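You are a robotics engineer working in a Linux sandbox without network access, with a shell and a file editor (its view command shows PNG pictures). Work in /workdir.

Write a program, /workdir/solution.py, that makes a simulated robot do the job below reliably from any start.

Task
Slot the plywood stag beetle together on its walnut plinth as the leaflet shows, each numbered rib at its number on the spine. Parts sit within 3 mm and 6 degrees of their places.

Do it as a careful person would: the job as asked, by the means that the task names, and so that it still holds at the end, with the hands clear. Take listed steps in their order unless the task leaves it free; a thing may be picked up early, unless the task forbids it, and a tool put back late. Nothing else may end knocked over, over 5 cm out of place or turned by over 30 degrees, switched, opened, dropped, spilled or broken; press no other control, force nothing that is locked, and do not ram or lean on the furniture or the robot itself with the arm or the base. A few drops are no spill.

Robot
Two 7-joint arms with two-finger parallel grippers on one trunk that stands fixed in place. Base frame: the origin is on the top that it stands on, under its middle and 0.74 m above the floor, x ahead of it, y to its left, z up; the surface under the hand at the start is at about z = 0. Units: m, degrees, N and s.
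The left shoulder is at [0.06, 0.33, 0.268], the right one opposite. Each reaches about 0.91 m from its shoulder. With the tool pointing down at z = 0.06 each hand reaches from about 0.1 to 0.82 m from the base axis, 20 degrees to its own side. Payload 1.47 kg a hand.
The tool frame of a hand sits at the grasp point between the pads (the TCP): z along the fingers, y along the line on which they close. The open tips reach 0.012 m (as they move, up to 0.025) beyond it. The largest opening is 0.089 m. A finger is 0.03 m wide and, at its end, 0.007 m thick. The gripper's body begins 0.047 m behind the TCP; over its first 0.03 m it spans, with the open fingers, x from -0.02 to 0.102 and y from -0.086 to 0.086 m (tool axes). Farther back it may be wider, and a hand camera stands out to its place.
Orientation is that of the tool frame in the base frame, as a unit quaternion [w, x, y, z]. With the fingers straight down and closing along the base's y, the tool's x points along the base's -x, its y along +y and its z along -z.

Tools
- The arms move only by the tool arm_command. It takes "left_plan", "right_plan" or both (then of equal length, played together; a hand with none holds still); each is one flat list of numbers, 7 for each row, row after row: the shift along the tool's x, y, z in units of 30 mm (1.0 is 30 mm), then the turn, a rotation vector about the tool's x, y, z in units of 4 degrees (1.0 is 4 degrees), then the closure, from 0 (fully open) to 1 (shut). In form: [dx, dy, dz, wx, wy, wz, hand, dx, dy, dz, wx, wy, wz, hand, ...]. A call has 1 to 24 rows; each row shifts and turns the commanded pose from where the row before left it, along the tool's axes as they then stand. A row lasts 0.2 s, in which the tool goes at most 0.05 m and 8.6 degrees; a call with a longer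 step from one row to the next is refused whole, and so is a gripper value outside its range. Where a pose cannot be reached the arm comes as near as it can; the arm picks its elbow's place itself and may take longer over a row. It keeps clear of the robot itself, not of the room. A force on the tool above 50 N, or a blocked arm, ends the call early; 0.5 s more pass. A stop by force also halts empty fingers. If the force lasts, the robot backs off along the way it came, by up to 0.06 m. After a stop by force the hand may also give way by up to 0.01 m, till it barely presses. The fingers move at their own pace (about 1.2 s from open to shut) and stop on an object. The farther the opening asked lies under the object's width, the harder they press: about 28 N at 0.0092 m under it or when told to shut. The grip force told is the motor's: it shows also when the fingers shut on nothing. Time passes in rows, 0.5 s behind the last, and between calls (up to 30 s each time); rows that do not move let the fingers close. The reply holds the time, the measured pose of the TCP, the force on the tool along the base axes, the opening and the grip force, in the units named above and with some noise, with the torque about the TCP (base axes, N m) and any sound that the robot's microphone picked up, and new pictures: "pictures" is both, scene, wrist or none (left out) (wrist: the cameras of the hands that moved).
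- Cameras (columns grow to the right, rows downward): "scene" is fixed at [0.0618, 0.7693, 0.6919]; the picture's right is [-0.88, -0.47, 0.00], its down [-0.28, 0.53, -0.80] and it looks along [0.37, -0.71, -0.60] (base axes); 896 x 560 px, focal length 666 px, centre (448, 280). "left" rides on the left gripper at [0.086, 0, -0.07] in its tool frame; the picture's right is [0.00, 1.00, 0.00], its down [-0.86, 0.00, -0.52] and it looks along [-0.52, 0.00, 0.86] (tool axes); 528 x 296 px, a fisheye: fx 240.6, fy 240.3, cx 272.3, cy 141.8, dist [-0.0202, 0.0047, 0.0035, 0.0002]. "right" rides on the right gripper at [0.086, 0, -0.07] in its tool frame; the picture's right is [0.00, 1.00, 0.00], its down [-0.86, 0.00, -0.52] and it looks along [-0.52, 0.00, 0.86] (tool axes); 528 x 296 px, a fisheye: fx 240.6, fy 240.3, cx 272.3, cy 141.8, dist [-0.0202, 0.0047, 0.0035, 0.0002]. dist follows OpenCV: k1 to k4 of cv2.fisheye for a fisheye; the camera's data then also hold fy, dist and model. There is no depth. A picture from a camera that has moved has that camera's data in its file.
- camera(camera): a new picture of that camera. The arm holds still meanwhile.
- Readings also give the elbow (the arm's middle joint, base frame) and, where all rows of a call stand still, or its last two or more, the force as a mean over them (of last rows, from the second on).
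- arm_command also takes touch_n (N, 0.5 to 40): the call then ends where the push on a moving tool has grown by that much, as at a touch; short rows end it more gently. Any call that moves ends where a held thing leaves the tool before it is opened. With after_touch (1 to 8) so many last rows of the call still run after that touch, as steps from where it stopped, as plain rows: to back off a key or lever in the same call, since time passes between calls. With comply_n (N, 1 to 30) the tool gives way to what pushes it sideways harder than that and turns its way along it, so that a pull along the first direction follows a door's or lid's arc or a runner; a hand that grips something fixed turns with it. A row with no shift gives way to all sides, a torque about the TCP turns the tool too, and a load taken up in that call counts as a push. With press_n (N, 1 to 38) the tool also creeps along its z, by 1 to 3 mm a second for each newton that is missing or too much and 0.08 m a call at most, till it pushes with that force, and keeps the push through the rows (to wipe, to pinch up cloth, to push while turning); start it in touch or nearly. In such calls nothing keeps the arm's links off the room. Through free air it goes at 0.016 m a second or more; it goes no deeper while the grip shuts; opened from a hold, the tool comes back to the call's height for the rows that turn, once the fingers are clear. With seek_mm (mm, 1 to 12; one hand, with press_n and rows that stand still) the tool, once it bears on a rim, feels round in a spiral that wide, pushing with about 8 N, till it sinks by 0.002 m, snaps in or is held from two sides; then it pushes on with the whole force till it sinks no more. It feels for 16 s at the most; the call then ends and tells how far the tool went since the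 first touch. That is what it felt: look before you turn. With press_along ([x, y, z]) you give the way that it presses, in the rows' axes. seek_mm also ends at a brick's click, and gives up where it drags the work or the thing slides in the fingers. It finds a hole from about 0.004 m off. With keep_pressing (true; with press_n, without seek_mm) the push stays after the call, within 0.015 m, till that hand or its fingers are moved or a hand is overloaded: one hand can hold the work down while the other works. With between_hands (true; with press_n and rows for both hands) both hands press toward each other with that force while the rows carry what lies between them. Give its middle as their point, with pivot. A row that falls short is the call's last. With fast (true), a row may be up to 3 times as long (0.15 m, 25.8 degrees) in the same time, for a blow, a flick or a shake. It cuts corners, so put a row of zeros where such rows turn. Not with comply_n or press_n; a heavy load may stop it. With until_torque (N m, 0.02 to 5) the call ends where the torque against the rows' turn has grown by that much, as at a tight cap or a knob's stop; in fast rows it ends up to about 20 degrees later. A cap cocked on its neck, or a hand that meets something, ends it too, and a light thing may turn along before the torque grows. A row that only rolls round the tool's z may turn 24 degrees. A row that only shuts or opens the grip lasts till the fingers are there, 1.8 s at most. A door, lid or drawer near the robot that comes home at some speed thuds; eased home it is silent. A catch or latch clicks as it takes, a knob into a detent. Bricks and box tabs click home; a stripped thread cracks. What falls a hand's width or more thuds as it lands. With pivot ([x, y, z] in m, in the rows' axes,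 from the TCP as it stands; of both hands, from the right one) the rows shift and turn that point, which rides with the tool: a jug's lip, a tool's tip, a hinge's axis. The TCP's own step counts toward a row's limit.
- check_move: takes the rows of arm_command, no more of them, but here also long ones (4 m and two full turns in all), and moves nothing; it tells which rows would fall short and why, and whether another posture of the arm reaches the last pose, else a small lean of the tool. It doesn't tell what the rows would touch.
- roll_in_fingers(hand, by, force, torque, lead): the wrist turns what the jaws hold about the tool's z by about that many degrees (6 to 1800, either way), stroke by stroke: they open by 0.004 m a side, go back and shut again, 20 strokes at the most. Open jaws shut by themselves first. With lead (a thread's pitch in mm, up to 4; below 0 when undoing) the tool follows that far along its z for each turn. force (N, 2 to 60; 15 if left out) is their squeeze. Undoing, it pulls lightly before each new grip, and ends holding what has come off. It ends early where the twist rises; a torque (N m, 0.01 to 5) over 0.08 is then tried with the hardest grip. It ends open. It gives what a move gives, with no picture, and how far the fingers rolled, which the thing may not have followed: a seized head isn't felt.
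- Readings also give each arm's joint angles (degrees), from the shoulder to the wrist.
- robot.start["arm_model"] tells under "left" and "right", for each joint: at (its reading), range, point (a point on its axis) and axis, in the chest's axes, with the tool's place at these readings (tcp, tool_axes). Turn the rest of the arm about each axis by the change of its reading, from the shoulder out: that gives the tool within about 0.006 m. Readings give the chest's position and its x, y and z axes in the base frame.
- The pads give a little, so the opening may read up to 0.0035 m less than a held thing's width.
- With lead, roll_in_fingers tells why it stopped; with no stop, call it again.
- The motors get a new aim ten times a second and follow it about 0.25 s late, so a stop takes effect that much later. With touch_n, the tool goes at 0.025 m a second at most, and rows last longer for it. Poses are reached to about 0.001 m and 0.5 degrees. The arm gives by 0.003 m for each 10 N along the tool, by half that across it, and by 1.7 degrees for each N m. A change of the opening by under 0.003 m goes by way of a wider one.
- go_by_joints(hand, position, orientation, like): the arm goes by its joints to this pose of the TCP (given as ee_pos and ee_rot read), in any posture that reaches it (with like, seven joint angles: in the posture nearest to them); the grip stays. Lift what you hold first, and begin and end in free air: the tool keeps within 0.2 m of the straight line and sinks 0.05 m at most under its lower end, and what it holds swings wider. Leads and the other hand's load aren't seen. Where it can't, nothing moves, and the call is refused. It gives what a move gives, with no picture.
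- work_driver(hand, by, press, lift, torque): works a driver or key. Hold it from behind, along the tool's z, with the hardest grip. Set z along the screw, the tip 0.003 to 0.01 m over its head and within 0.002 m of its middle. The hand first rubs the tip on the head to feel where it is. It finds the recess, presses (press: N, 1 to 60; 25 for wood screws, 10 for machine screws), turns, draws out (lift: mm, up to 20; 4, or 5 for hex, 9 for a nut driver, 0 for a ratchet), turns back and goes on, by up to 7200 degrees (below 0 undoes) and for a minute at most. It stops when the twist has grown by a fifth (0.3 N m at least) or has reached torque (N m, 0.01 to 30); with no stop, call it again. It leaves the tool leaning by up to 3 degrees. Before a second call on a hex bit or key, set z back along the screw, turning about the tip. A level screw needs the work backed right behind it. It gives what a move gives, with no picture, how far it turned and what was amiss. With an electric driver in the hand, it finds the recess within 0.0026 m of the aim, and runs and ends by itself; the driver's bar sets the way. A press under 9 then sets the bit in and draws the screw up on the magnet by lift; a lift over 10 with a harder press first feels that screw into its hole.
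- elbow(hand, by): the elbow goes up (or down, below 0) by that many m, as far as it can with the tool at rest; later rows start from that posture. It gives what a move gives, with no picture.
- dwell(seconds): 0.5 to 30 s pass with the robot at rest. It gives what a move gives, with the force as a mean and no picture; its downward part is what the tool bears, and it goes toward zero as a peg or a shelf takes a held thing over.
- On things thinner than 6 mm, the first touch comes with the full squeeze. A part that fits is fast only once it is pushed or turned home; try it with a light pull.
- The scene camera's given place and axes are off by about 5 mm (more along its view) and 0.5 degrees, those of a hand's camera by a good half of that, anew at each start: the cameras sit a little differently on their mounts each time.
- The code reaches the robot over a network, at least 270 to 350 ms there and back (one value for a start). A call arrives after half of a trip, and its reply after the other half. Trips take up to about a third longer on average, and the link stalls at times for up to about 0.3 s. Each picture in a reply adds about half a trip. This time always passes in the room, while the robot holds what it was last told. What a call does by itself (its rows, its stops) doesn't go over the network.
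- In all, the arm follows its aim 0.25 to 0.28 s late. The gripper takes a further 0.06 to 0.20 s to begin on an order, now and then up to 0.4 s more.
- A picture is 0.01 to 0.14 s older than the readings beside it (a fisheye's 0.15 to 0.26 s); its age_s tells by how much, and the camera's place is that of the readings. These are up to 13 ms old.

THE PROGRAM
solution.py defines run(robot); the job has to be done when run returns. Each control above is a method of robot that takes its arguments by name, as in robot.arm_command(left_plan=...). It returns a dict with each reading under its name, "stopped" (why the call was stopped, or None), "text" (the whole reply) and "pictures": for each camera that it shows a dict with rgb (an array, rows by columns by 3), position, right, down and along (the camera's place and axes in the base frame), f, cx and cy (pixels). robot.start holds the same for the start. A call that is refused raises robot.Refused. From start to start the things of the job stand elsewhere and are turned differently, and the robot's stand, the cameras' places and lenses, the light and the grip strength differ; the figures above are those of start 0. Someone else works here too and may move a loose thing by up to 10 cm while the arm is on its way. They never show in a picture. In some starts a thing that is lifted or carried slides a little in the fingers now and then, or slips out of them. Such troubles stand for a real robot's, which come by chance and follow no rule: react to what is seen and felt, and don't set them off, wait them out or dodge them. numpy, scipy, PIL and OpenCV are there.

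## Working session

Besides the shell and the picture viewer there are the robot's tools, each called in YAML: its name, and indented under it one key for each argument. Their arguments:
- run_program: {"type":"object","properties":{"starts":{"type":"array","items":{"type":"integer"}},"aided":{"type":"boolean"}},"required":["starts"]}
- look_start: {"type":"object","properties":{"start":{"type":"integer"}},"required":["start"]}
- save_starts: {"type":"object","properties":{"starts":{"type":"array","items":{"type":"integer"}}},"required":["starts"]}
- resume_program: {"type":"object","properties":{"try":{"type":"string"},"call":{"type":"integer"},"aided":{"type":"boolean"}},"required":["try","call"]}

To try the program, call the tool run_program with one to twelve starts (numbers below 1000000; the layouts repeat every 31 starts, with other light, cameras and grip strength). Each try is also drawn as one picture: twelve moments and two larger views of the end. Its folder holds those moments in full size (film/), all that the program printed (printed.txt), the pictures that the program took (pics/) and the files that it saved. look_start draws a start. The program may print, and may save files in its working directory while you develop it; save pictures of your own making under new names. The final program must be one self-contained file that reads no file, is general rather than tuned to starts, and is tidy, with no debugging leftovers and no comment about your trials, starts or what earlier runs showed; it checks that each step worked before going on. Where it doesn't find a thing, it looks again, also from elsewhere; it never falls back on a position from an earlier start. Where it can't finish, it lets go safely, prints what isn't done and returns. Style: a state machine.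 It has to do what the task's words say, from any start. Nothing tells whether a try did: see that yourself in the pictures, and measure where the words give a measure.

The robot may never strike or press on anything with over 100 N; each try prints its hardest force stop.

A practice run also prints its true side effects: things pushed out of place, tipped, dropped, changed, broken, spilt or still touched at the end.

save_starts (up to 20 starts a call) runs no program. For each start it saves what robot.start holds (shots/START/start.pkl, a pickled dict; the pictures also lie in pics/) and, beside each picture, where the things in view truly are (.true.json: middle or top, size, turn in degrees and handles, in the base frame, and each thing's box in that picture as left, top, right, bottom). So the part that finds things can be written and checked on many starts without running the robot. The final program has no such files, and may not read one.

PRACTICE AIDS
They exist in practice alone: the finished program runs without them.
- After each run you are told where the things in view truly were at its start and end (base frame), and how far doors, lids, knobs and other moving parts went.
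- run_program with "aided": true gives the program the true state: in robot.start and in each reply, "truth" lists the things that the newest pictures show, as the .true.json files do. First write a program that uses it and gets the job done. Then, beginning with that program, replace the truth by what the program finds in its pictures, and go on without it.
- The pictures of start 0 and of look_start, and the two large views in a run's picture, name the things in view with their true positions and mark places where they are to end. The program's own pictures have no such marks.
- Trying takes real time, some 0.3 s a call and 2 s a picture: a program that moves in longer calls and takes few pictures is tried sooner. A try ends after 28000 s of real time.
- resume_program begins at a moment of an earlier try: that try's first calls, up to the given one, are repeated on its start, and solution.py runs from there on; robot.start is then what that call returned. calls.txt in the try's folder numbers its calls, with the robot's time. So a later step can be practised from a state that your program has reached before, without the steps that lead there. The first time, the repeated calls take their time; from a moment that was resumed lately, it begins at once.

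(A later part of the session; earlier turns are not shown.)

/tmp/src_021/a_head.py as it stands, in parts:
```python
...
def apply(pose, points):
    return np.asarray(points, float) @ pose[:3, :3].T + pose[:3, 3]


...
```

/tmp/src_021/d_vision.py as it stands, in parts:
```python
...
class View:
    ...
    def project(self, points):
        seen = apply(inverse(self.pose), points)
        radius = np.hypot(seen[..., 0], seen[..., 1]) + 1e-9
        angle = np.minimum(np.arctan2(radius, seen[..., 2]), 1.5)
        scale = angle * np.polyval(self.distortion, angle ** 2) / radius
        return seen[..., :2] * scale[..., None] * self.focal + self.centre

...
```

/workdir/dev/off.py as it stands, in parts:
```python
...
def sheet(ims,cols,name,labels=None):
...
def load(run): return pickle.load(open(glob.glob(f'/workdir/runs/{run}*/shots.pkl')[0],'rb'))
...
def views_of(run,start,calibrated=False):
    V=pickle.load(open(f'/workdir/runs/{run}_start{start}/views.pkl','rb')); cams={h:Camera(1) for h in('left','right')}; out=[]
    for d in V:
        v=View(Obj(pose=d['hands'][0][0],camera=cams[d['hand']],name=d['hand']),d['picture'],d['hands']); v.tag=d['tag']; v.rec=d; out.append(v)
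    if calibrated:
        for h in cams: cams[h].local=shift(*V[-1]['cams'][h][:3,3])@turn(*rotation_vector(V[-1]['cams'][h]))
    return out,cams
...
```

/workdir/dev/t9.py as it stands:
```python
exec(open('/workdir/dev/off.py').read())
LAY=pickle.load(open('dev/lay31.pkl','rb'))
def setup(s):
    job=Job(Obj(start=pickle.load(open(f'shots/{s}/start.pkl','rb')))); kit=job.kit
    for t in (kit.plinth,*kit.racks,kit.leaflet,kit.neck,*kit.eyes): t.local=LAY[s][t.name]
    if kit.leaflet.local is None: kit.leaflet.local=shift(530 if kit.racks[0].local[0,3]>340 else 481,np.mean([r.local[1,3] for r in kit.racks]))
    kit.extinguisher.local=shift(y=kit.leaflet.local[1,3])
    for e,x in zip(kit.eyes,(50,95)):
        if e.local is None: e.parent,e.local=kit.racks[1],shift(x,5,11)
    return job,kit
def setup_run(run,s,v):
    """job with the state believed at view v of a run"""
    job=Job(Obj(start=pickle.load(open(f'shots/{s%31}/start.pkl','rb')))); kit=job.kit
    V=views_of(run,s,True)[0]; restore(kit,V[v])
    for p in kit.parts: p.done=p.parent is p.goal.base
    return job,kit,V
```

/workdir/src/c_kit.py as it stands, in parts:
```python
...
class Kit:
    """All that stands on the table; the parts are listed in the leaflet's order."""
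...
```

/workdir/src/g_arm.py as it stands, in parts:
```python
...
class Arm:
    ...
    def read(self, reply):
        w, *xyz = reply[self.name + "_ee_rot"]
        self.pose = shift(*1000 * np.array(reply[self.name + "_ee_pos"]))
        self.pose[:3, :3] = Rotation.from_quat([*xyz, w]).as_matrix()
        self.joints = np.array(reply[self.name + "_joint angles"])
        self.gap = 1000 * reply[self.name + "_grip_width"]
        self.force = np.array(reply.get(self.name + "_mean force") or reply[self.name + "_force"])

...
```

run_program:
  starts: [62,63,65,66,67,70,71,74]
  aided: true

```text
start 62: the program crashed; ended at 20 s after 10 calls; force stops 0; side effects: none; picture: runs/023_start62/film.png
truly, at the start (base frame, m): walnut plinth middle [0.31, -0.072, 0.012], turned -91.0 degrees; wide leg arch middle [0.461, 0.227, 0.036], turned -93.0 degrees; medium leg arch middle [0.471, 0.353, 0.035], turned -93.0 degrees; narrow leg arch middle [0.421, 0.229, 0.035], turned -93.0 degrees; shell rib middle [0.301, 0.361, 0.022], turned -93.0 degrees; shell rib middle [0.301, 0.235, 0.026], turned -93.0 degrees; shell rib middle [0.369, 0.358, 0.03], turned -93.0 degrees; shell rib middle [0.437, 0.355, 0.032], turned -93.0 degrees; shell rib middle [0.381, 0.231, 0.033], turned -93.0 degrees; shell rib middle [0.403, 0.356, 0.032], turned -93.0 degrees; chest rib middle [0.341, 0.233, 0.028], turned -93.0 degrees; chest rib middle [0.335, 0.359, 0.026], turned -93.0 degrees; neck piece middle [0.189, 0.055, 0.012], turned 28.0 degrees; feeler piece middle [0.261, 0.237, 0.023], turned -93.0 degrees; spine piece middle [0.465, -0.379, 0.042], turned -81.0 degrees; wing rail middle [0.411, -0.323, 0.026], turned -81.0 degrees
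truly, at the end (base frame, m): walnut plinth middle [0.31, -0.072, 0.012], turned -91.0 degrees; wide leg arch middle [0.461, 0.227, 0.036], turned -93.0 degrees; medium leg arch middle [0.471, 0.353, 0.035], turned -93.0 degrees; narrow leg arch middle [0.421, 0.229, 0.035], turned -93.0 degrees; shell rib middle [0.301, 0.361, 0.022], turned -93.0 degrees; shell rib middle [0.301, 0.235, 0.026], turned -93.0 degrees; shell rib middle [0.369, 0.358, 0.03], turned -93.0 degrees; shell rib middle [0.437, 0.355, 0.032], turned -93.0 degrees; shell rib middle [0.381, 0.231, 0.033], turned -93.0 degrees; shell rib middle [0.403, 0.356, 0.032], turned -93.0 degrees; chest rib middle [0.341, 0.233, 0.028], turned -93.0 degrees; chest rib middle [0.335, 0.359, 0.026], turned -93.0 degrees; neck piece middle [0.189, 0.055, 0.012], turned 28.0 degrees; feeler piece middle [0.261, 0.237, 0.023], turned -93.0 degrees; spine piece middle [0.465, -0.379, 0.042], turned -81.0 degrees; wing rail middle [0.411, -0.323, 0.026], turned -81.0 degrees
Traceback (most recent call last):
  File "solution.py", line 2051, in run
    sc=job.scout; sc.overview(); sc.find_furniture(); sc.calibrate(sc.views+sc.circle_plinth(12)); sc.calibrated=True
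                  ~~~~~~~~~~~^^
  File "solution.py", line 1445, in overview
    self.views = [arm.look((x - nearer, y * arm.side + aside, 0),
                  ~~~~~~~~^^^^^^^^^^^^^^^^^^^^^^^^^^^^^^^^^^^^^^^
  File "solution.py", line 1345, in look
    raise NoWay(f"the {self.name} arm cannot look there")
<run_path>.NoWay: the right arm cannot look there

start 63: the program ran to its end; ended at 898 s after 542 calls; force stops 0; side effects: none; picture: runs/023_start63/film.png
truly, at the start (base frame, m): walnut plinth middle [0.318, 0.172, 0.012], turned -66.0 degrees; wide leg arch middle [0.461, 0.422, 0.036], turned -90.0 degrees; medium leg arch middle [0.465, 0.548, 0.035], turned -90.0 degrees; narrow leg arch middle [0.421, 0.422, 0.035], turned -90.0 degrees; shell rib middle [0.295, 0.548, 0.022], turned -90.0 degrees; shell rib middle [0.301, 0.422, 0.026], turned -90.0 degrees; shell rib middle [0.363, 0.548, 0.03], turned -90.0 degrees; shell rib middle [0.431, 0.548, 0.032], turned -90.0 degrees; shell rib middle [0.381, 0.422, 0.033], turned -90.0 degrees; shell rib middle [0.397, 0.548, 0.032], turned -90.0 degrees; chest rib middle [0.341, 0.422, 0.028], turned -90.0 degrees; chest rib middle [0.329, 0.548, 0.026], turned -90.0 degrees; neck piece middle [0.602, 0.431, 0.012], turned 167.0 degrees; feeler piece middle [0.261, 0.422, 0.023], turned -90.0 degrees; spine piece middle [0.463, -0.156, 0.042], turned -90.0 degrees; wing rail middle [0.418, -0.093, 0.026], turned -90.0 degrees
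truly, at the end (base frame, m): walnut plinth middle [0.318, 0.172, 0.012], turned -66.0 degrees; wide leg arch middle [0.461, 0.422, 0.036], turned -90.0 degrees; medium leg arch middle [0.465, 0.548, 0.035], turned -90.0 degrees; narrow leg arch middle [0.409, 0.395, 0.045], turned -70.0 degrees; shell rib middle [0.295, 0.545, 0.027], turned -91.0 degrees; shell rib middle [0.301, 0.422, 0.026], turned -90.0 degrees; shell rib middle [0.363, 0.548, 0.03], turned -90.0 degrees; shell rib middle [0.431, 0.548, 0.032], turned -90.0 degrees; shell rib middle [0.381, 0.422, 0.033], turned -90.0 degrees; shell rib middle [0.397, 0.548, 0.032], turned -90.0 degrees; chest rib middle [0.341, 0.421, 0.028], turned -90.0 degrees; chest rib middle [0.329, 0.548, 0.026], turned -90.0 degrees; neck piece middle [0.54, 0.447, 0.012], turned -14.0 degrees; feeler piece middle [0.261, 0.422, 0.023], turned -90.0 degrees; spine piece middle [0.463, -0.156, 0.042], turned -90.0 degrees; wing rail middle [0.408, -0.065, 0.036], turned -80.0 degrees
title plate 130 15 [370. -82. 152.] None
left wing rail 60 30 [408. -65.  85.] ([0.408, -0.065, 0.036], -80.0, 0)
rib 7 130 0 [341. 423. 158.] ([0.341, 0.421, 0.028], -90.0, 0)
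neck 35 0 [601. 432.  46.] ([0.54, 0.447, 0.012], -14.0, 180)
narrow leg arch 60 30 [409. 395.  95.] ([0.409, 0.395, 0.045], -70.0, 0)
rib 1 35 0 [296. 549.  58.] ([0.295, 0.545, 0.027], -91.0, 16)
head 90 15 [ 294. -109.  118.] None

start 65: the program ran to its end; ended at 918 s after 539 calls; force stops 0; side effects: none; picture: runs/023_start65/film.png
truly, at the start (base frame, m): walnut plinth middle [0.279, 0.205, 0.012], turned -157.0 degrees; wide leg arch middle [0.466, 0.418, 0.036], turned -93.0 degrees; medium leg arch middle [0.476, 0.544, 0.035], turned -93.0 degrees; narrow leg arch middle [0.426, 0.42, 0.035], turned -93.0 degrees; shell rib middle [0.306, 0.551, 0.022], turned -93.0 degrees; shell rib middle [0.306, 0.425, 0.026], turned -93.0 degrees; shell rib middle [0.374, 0.548, 0.03], turned -93.0 degrees; shell rib middle [0.442, 0.545, 0.032], turned -93.0 degrees; shell rib middle [0.386, 0.422, 0.033], turned -93.0 degrees; shell rib middle [0.408, 0.547, 0.032], turned -93.0 degrees; chest rib middle [0.346, 0.423, 0.028], turned -93.0 degrees; chest rib middle [0.34, 0.55, 0.026], turned -93.0 degrees; neck piece middle [0.389, 0.634, 0.012], turned -35.0 degrees; feeler piece middle [0.266, 0.427, 0.023], turned -93.0 degrees; spine piece middle [0.45, -0.154, 0.042], turned -92.0 degrees; wing rail middle [0.407, -0.089, 0.026], turned -92.0 degrees
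truly, at the end (base frame, m): walnut plinth middle [0.279, 0.205, 0.012], turned -157.0 degrees; wide leg arch middle [0.466, 0.418, 0.036], turned -93.0 degrees; medium leg arch middle [0.476, 0.544, 0.035], turned -93.0 degrees; narrow leg arch middle [0.426, 0.42, 0.035], turned -93.0 degrees; shell rib middle [0.306, 0.551, 0.022], turned -93.0 degrees; shell rib middle [0.306, 0.425, 0.026], turned -93.0 degrees; shell rib middle [0.389, 0.549, 0.03], turned -93.0 degrees; shell rib middle [0.442, 0.545, 0.032], turned -93.0 degrees; shell rib middle [0.386, 0.422, 0.033], turned -93.0 degrees; shell rib middle [0.41, 0.547, 0.032], turned -93.0 degrees; chest rib middle [0.346, 0.423, 0.028], turned -93.0 degrees; chest rib middle [0.339, 0.543, 0.031], turned -93.0 degrees; neck piece middle [0.334, 0.507, 0.028], turned 155.0 degrees; feeler piece middle [0.266, 0.427, 0.023], turned -93.0 degrees; spine piece middle [0.45, -0.154, 0.042], turned -92.0 degrees; wing rail middle [0.407, -0.089, 0.026], turned -92.0 degrees
rib 3 60 15 [370. 534.  90.] ([0.389, 0.549, 0.03], -93.0, 48)
right wing rail 130 200 [346. -21. 156.] None
rib 8 35 0 [340. 550.  61.] ([0.339, 0.542, 0.031], -93.0, 11)
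neck 130 200 [349. 440. 142.] ([0.334, 0.507, 0.028], 155.0, 24)
wide leg arch 60 0 [466. 417.  96.] ([0.466, 0.418, 0.036], -93.0, 0)
head 130 15 [ 279. -101.  159.] None
spine 35 0 [ 450. -155.   78.] ([0.45, -0.154, 0.042], -92.0, 0)

start 66: the program ran to its end; ended at 908 s after 532 calls; force stops 0; side effects: none; picture: runs/023_start66/film.png
truly, at the start (base frame, m): walnut plinth middle [0.293, -0.083, 0.012], turned -30.0 degrees; wide leg arch middle [0.461, 0.122, 0.036], turned -90.0 degrees; medium leg arch middle [0.465, 0.248, 0.035], turned -90.0 degrees; narrow leg arch middle [0.421, 0.122, 0.035], turned -90.0 degrees; shell rib middle [0.295, 0.248, 0.022], turned -90.0 degrees; shell rib middle [0.301, 0.122, 0.026], turned -90.0 degrees; shell rib middle [0.363, 0.248, 0.03], turned -90.0 degrees; shell rib middle [0.431, 0.248, 0.032], turned -90.0 degrees; shell rib middle [0.381, 0.122, 0.033], turned -90.0 degrees; shell rib middle [0.397, 0.248, 0.032], turned -90.0 degrees; chest rib middle [0.341, 0.122, 0.028], turned -90.0 degrees; chest rib middle [0.329, 0.248, 0.026], turned -90.0 degrees; neck piece middle [0.522, 0.232, 0.012], turned -175.0 degrees; feeler piece middle [0.261, 0.122, 0.023], turned -90.0 degrees; spine piece middle [0.474, -0.451, 0.042], turned -89.0 degrees; wing rail middle [0.428, -0.388, 0.026], turned -89.0 degrees
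truly, at the end (base frame, m): walnut plinth middle [0.293, -0.083, 0.012], turned -30.0 degrees; wide leg arch middle [0.461, 0.122, 0.036], turned -90.0 degrees; medium leg arch middle [0.465, 0.248, 0.035], turned -90.0 degrees; narrow leg arch middle [0.421, 0.123, 0.035], turned -90.0 degrees; shell rib middle [0.295, 0.248, 0.022], turned -90.0 degrees; shell rib middle [0.301, 0.122, 0.026], turned -90.0 degrees; shell rib middle [0.363, 0.248, 0.03], turned -90.0 degrees; shell rib middle [0.431, 0.248, 0.032], turned -90.0 degrees; shell rib middle [0.381, 0.122, 0.033], turned -90.0 degrees; shell rib middle [0.391, 0.217, 0.042], turned -74.0 degrees; chest rib middle [0.341, 0.122, 0.028], turned -90.0 degrees; chest rib middle [0.329, 0.248, 0.026], turned -90.0 degrees; neck piece middle [0.599, 0.241, 0.016], turned 11.0 degrees; feeler piece middle [0.261, 0.118, 0.024], turned -89.0 degrees; spine piece middle [0.467, -0.438, 0.052], turned -88.0 degrees; wing rail middle [0.413, -0.36, 0.036], turned -91.0 degrees
rib 6 60 15 [386. 233.  92.] ([0.391, 0.217, 0.042], -74.0, 0)
left wing rail 60 30 [ 413. -359.   86.] ([0.413, -0.36, 0.036], -91.0, 0)
feeler 60 0 [261. 123.  84.] ([0.261, 0.118, 0.024], -89.0, 3)
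neck 35 0 [522. 232.  48.] ([0.599, 0.241, 0.016], 11.0, 169)
spine 60 15 [ 468. -439.  103.] ([0.467, -0.438, 0.052], -88.0, 0)
head 60 15 [ 305. -406.   89.] None
narrow leg arch 35 0 [422. 122.  70.] ([0.421, 0.123, 0.035], -90.0, 0)

start 67: the program ran to its end; ended at 836 s after 495 calls; force stops 0; side effects: none; picture: runs/023_start67/film.png
truly, at the start (base frame, m): walnut plinth middle [0.374, -0.088, 0.012], turned 172.0 degrees; wide leg arch middle [0.456, 0.126, 0.036], turned -96.0 degrees; medium leg arch middle [0.473, 0.251, 0.035], turned -96.0 degrees; narrow leg arch middle [0.416, 0.131, 0.035], turned -96.0 degrees; shell rib middle [0.304, 0.269, 0.022], turned -96.0 degrees; shell rib middle [0.296, 0.143, 0.026], turned -96.0 degrees; shell rib middle [0.371, 0.262, 0.03], turned -96.0 degrees; shell rib middle [0.439, 0.255, 0.032], turned -96.0 degrees; shell rib middle [0.376, 0.135, 0.033], turned -96.0 degrees; shell rib middle [0.405, 0.258, 0.032], turned -96.0 degrees; chest rib middle [0.336, 0.139, 0.028], turned -96.0 degrees; chest rib middle [0.337, 0.265, 0.026], turned -96.0 degrees; neck piece middle [0.211, -0.11, 0.012], turned -55.0 degrees; feeler piece middle [0.257, 0.147, 0.023], turned -96.0 degrees; spine piece middle [0.428, -0.452, 0.042], turned -83.0 degrees; wing rail middle [0.375, -0.394, 0.026], turned -83.0 degrees
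truly, at the end (base frame, m): walnut plinth middle [0.374, -0.088, 0.012], turned 172.0 degrees; wide leg arch middle [0.456, 0.126, 0.036], turned -96.0 degrees; medium leg arch middle [0.472, 0.258, 0.041], turned -95.0 degrees; narrow leg arch middle [0.416, 0.131, 0.035], turned -96.0 degrees; shell rib middle [0.304, 0.269, 0.022], turned -96.0 degrees; shell rib middle [0.296, 0.143, 0.026], turned -96.0 degrees; shell rib middle [0.371, 0.262, 0.03], turned -96.0 degrees; shell rib middle [0.439, 0.255, 0.032], turned -96.0 degrees; shell rib middle [0.376, 0.135, 0.033], turned -96.0 degrees; shell rib middle [0.405, 0.251, 0.037], turned -96.0 degrees; chest rib middle [0.336, 0.139, 0.028], turned -96.0 degrees; neck piece middle [0.173, -0.058, 0.012], turned 125.0 degrees; feeler piece middle [0.283, 0.123, 0.019], turned -83.0 degrees; spine piece middle [0.428, -0.452, 0.042], turned -83.0 degrees; wing rail middle [0.355, -0.383, 0.019], turned -83.0 degrees; wing rail middle [0.391, -0.517, 0.026], turned -83.0 degrees
rib 6 130 0 [406. 259. 162.] ([0.405, 0.251, 0.037], -96.0, 7)
medium leg arch 60 0 [471. 249.  95.] ([0.472, 0.258, 0.041], -95.0, 6)
title plate 35 0 [ 330. -399.   57.] None
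head 60 15 [ 254. -428.   89.] None
neck 35 0 [ 210. -110.   47.] ([0.173, -0.058, 0.012], 125.0, 180)
left wing rail 60 15 [ 376. -379.   86.] ([0.355, -0.383, 0.019], -83.0, 90)
feeler 90 15 [258. 135. 114.] ([0.283, 0.123, 0.019], -83.0, 90)

start 70: the program ran to its end; ended at 939 s after 541 calls; force stops 0; side effects: none; picture: runs/023_start70/film.png
truly, at the start (base frame, m): walnut plinth middle [0.246, 0.159, 0.012], turned -164.0 degrees; wide leg arch middle [0.461, 0.422, 0.036], turned -90.0 degrees; medium leg arch middle [0.465, 0.548, 0.035], turned -90.0 degrees; narrow leg arch middle [0.421, 0.422, 0.035], turned -90.0 degrees; shell rib middle [0.295, 0.548, 0.022], turned -90.0 degrees; shell rib middle [0.301, 0.422, 0.026], turned -90.0 degrees; shell rib middle [0.363, 0.548, 0.03], turned -90.0 degrees; shell rib middle [0.431, 0.548, 0.032], turned -90.0 degrees; shell rib middle [0.381, 0.422, 0.033], turned -90.0 degrees; shell rib middle [0.397, 0.548, 0.032], turned -90.0 degrees; chest rib middle [0.341, 0.422, 0.028], turned -90.0 degrees; chest rib middle [0.329, 0.548, 0.026], turned -90.0 degrees; neck piece middle [0.532, 0.439, 0.012], turned -11.0 degrees; feeler piece middle [0.261, 0.422, 0.023], turned -90.0 degrees; spine piece middle [0.473, -0.152, 0.042], turned -94.0 degrees; wing rail middle [0.433, -0.085, 0.026], turned -94.0 degrees
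truly, at the end (base frame, m): walnut plinth middle [0.246, 0.159, 0.012], turned -164.0 degrees; wide leg arch middle [0.383, 0.323, 0.038], turned -97.0 degrees; medium leg arch middle [0.465, 0.548, 0.035], turned -90.0 degrees; narrow leg arch middle [0.421, 0.422, 0.035], turned -90.0 degrees; shell rib middle [0.295, 0.548, 0.022], turned -90.0 degrees; shell rib middle [0.302, 0.419, 0.036], turned -94.0 degrees; shell rib middle [0.363, 0.548, 0.03], turned -90.0 degrees; shell rib middle [0.431, 0.548, 0.032], turned -90.0 degrees; shell rib middle [0.381, 0.422, 0.033], turned -90.0 degrees; shell rib middle [0.397, 0.548, 0.032], turned -90.0 degrees; chest rib middle [0.351, 0.442, 0.019], turned -71.0 degrees; chest rib middle [0.329, 0.548, 0.026], turned -90.0 degrees; neck piece middle [0.582, 0.435, 0.003], turned 180.0 degrees; feeler piece middle [0.261, 0.422, 0.023], turned -90.0 degrees; spine piece middle [0.473, -0.151, 0.042], turned -94.0 degrees; wing rail middle [0.433, -0.085, 0.026], turned -94.0 degrees
right wing rail 60 0 [ 423. -208.   85.] None
wide leg arch 130 120 [384. 330. 165.] ([0.383, 0.323, 0.038], -97.0, 9)
head 90 15 [307. -92. 120.] None
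rib 7 130 40 [333. 384. 158.] ([0.351, 0.442, 0.019], -71.0, 90)
rib 2 35 0 [300. 423.  61.] ([0.302, 0.419, 0.036], -94.0, 0)
neck 60 30 [511. 412.  72.] ([0.582, 0.435, 0.003], 180.0, 90)
title plate 90 40 [368. -48. 112.] None

start 71: the program crashed; ended at 19 s after 10 calls; force stops 0; side effects: none; picture: runs/023_start71/film.png
truly, at the start (base frame, m): walnut plinth middle [0.27, -0.086, 0.012], turned 156.0 degrees; wide leg arch middle [0.461, 0.122, 0.036], turned -90.0 degrees; medium leg arch middle [0.465, 0.248, 0.035], turned -90.0 degrees; narrow leg arch middle [0.421, 0.122, 0.035], turned -90.0 degrees; shell rib middle [0.295, 0.248, 0.022], turned -90.0 degrees; shell rib middle [0.301, 0.122, 0.026], turned -90.0 degrees; shell rib middle [0.363, 0.248, 0.03], turned -90.0 degrees; shell rib middle [0.431, 0.248, 0.032], turned -90.0 degrees; shell rib middle [0.381, 0.122, 0.033], turned -90.0 degrees; shell rib middle [0.397, 0.248, 0.032], turned -90.0 degrees; chest rib middle [0.341, 0.122, 0.028], turned -90.0 degrees; chest rib middle [0.329, 0.248, 0.026], turned -90.0 degrees; neck piece middle [0.185, 0.119, 0.012], turned -136.0 degrees; feeler piece middle [0.261, 0.122, 0.023], turned -90.0 degrees; spine piece middle [0.42, -0.453, 0.042], turned -86.0 degrees; wing rail middle [0.371, -0.393, 0.026], turned -86.0 degrees
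truly, at the end (base frame, m): walnut plinth middle [0.27, -0.086, 0.012], turned 156.0 degrees; wide leg arch middle [0.461, 0.122, 0.036], turned -90.0 degrees; medium leg arch middle [0.465, 0.248, 0.035], turned -90.0 degrees; narrow leg arch middle [0.421, 0.122, 0.035], turned -90.0 degrees; shell rib middle [0.363, 0.248, 0.03], turned -90.0 degrees; shell rib middle [0.431, 0.248, 0.032], turned -90.0 degrees; shell rib middle [0.381, 0.122, 0.033], turned -90.0 degrees; shell rib middle [0.397, 0.248, 0.032], turned -90.0 degrees; chest rib middle [0.341, 0.122, 0.028], turned -90.0 degrees; chest rib middle [0.329, 0.248, 0.026], turned -90.0 degrees; neck piece middle [0.185, 0.119, 0.012], turned -136.0 degrees; spine piece middle [0.42, -0.453, 0.042], turned -86.0 degrees; wing rail middle [0.371, -0.393, 0.026], turned -86.0 degrees; wing rail middle [0.38, -0.517, 0.026], turned -86.0 degrees; title plate middle [0.326, -0.396, 0.022], turned -86.0 degrees; antlered head piece middle [0.247, -0.435, 0.029], turned -86.0 degrees
Traceback (most recent call last):
  File "solution.py", line 2051, in run
    sc=job.scout; sc.overview(); sc.find_furniture(); sc.calibrate(sc.views+sc.circle_plinth(12)); sc.calibrated=True
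                  ~~~~~~~~~~~^^
  File "solution.py", line 1445, in overview
    self.views = [arm.look((x - nearer, y * arm.side + aside, 0),
                  ~~~~~~~~^^^^^^^^^^^^^^^^^^^^^^^^^^^^^^^^^^^^^^^
  File "solution.py", line 1345, in look
    raise NoWay(f"the {self.name} arm cannot look there")
<run_path>.NoWay: the right arm cannot look there

start 74: the program ran to its end; ended at 924 s after 540 calls; force stops 0; side effects: none; picture: runs/023_start74/film.png
truly, at the start (base frame, m): walnut plinth middle [0.298, 0.214, 0.012], turned 17.0 degrees; wide leg arch middle [0.466, 0.484, 0.036], turned -95.0 degrees; medium leg arch middle [0.48, 0.609, 0.035], turned -95.0 degrees; narrow leg arch middle [0.426, 0.487, 0.035], turned -95.0 degrees; shell rib middle [0.31, 0.622, 0.022], turned -95.0 degrees; shell rib middle [0.306, 0.496, 0.026], turned -95.0 degrees; shell rib middle [0.378, 0.617, 0.03], turned -95.0 degrees; shell rib middle [0.446, 0.612, 0.032], turned -95.0 degrees; shell rib middle [0.386, 0.49, 0.033], turned -95.0 degrees; shell rib middle [0.412, 0.614, 0.032], turned -95.0 degrees; chest rib middle [0.346, 0.493, 0.028], turned -95.0 degrees; chest rib middle [0.344, 0.62, 0.026], turned -95.0 degrees; neck piece middle [0.304, 0.369, 0.012], turned 16.0 degrees; feeler piece middle [0.266, 0.5, 0.023], turned -95.0 degrees; spine piece middle [0.474, -0.134, 0.042], turned -92.0 degrees; wing rail middle [0.431, -0.069, 0.026], turned -92.0 degrees
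truly, at the end (base frame, m): walnut plinth middle [0.298, 0.214, 0.012], turned 17.0 degrees; wide leg arch middle [0.466, 0.483, 0.036], turned -95.0 degrees; medium leg arch middle [0.465, 0.579, 0.019], turned -140.0 degrees; narrow leg arch middle [0.426, 0.487, 0.035], turned -95.0 degrees; shell rib middle [0.31, 0.622, 0.022], turned -95.0 degrees; shell rib middle [0.306, 0.496, 0.026], turned -95.0 degrees; shell rib middle [0.376, 0.617, 0.03], turned -95.0 degrees; shell rib middle [0.446, 0.612, 0.032], turned -95.0 degrees; shell rib middle [0.386, 0.49, 0.033], turned -95.0 degrees; shell rib middle [0.397, 0.62, 0.034], turned -95.0 degrees; chest rib middle [0.346, 0.493, 0.028], turned -95.0 degrees; chest rib middle [0.346, 0.64, 0.033], turned 86.0 degrees; neck piece middle [0.319, 0.362, 0.003], turned -9.0 degrees; feeler piece middle [0.266, 0.5, 0.023], turned -95.0 degrees; spine piece middle [0.473, -0.134, 0.042], turned -92.0 degrees; wing rail middle [0.43, -0.069, 0.026], turned -92.0 degrees
right wing rail 35 0 [ 426. -193.   61.] None
rib 6 60 0 [411. 615.  91.] ([0.397, 0.62, 0.035], -95.0, 43)
rib 8 60 15 [344. 606.  86.] ([0.346, 0.64, 0.033], 86.0, 106)
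medium leg arch 90 40 [464. 574. 127.] ([0.465, 0.579, 0.019], -140.0, 90)
head 130 200 [293. 105. 160.] None
title plate 60 30 [377. -41.  82.] None
neck 60 0 [302. 368.  72.] ([0.319, 0.362, 0.003], -9.0, 90)
```

```bash
cd /workdir
cat > dev/b7.py <<'E'
__name__='x'
exec(open('/workdir/dev/t9.py').read())
STARTS=(63,65,66,67,70,74)
def cases(s): return pickle.load(open(f'/workdir/runs/023_start{s}/cases.pkl','rb'))
def where(c,kit):
    p=next(p for p in kit.parts if p.name==c['name'])
    return 1000*np.array(c['truth']['centre']) if c['truth'] else apply(c['last'],p.middle)*(1,1,0)+(0,0,20)
E
cat > /tmp/t.py <<'E'
exec(open('/workdir/dev/b7.py').read())
ims=[];labs=[]
for s in STARTS:
    V=views_of('023',s,True)[0]; kit=Kit()
    for c in cases(s):
        v=V[c['end']-1]; px=v.project(where(c,kit))
        ims.append(cv2.resize(255*(cv2.getRectSubPix(v.image,(150,130),tuple(map(float,px)))/255)**.8,None,fx=1.5,fy=1.5)); labs.append('%d %s'%(s,c['name']))
sheet(ims,7,'v',labs)
E
python /tmp/t.py
```

```text
(no output)
```

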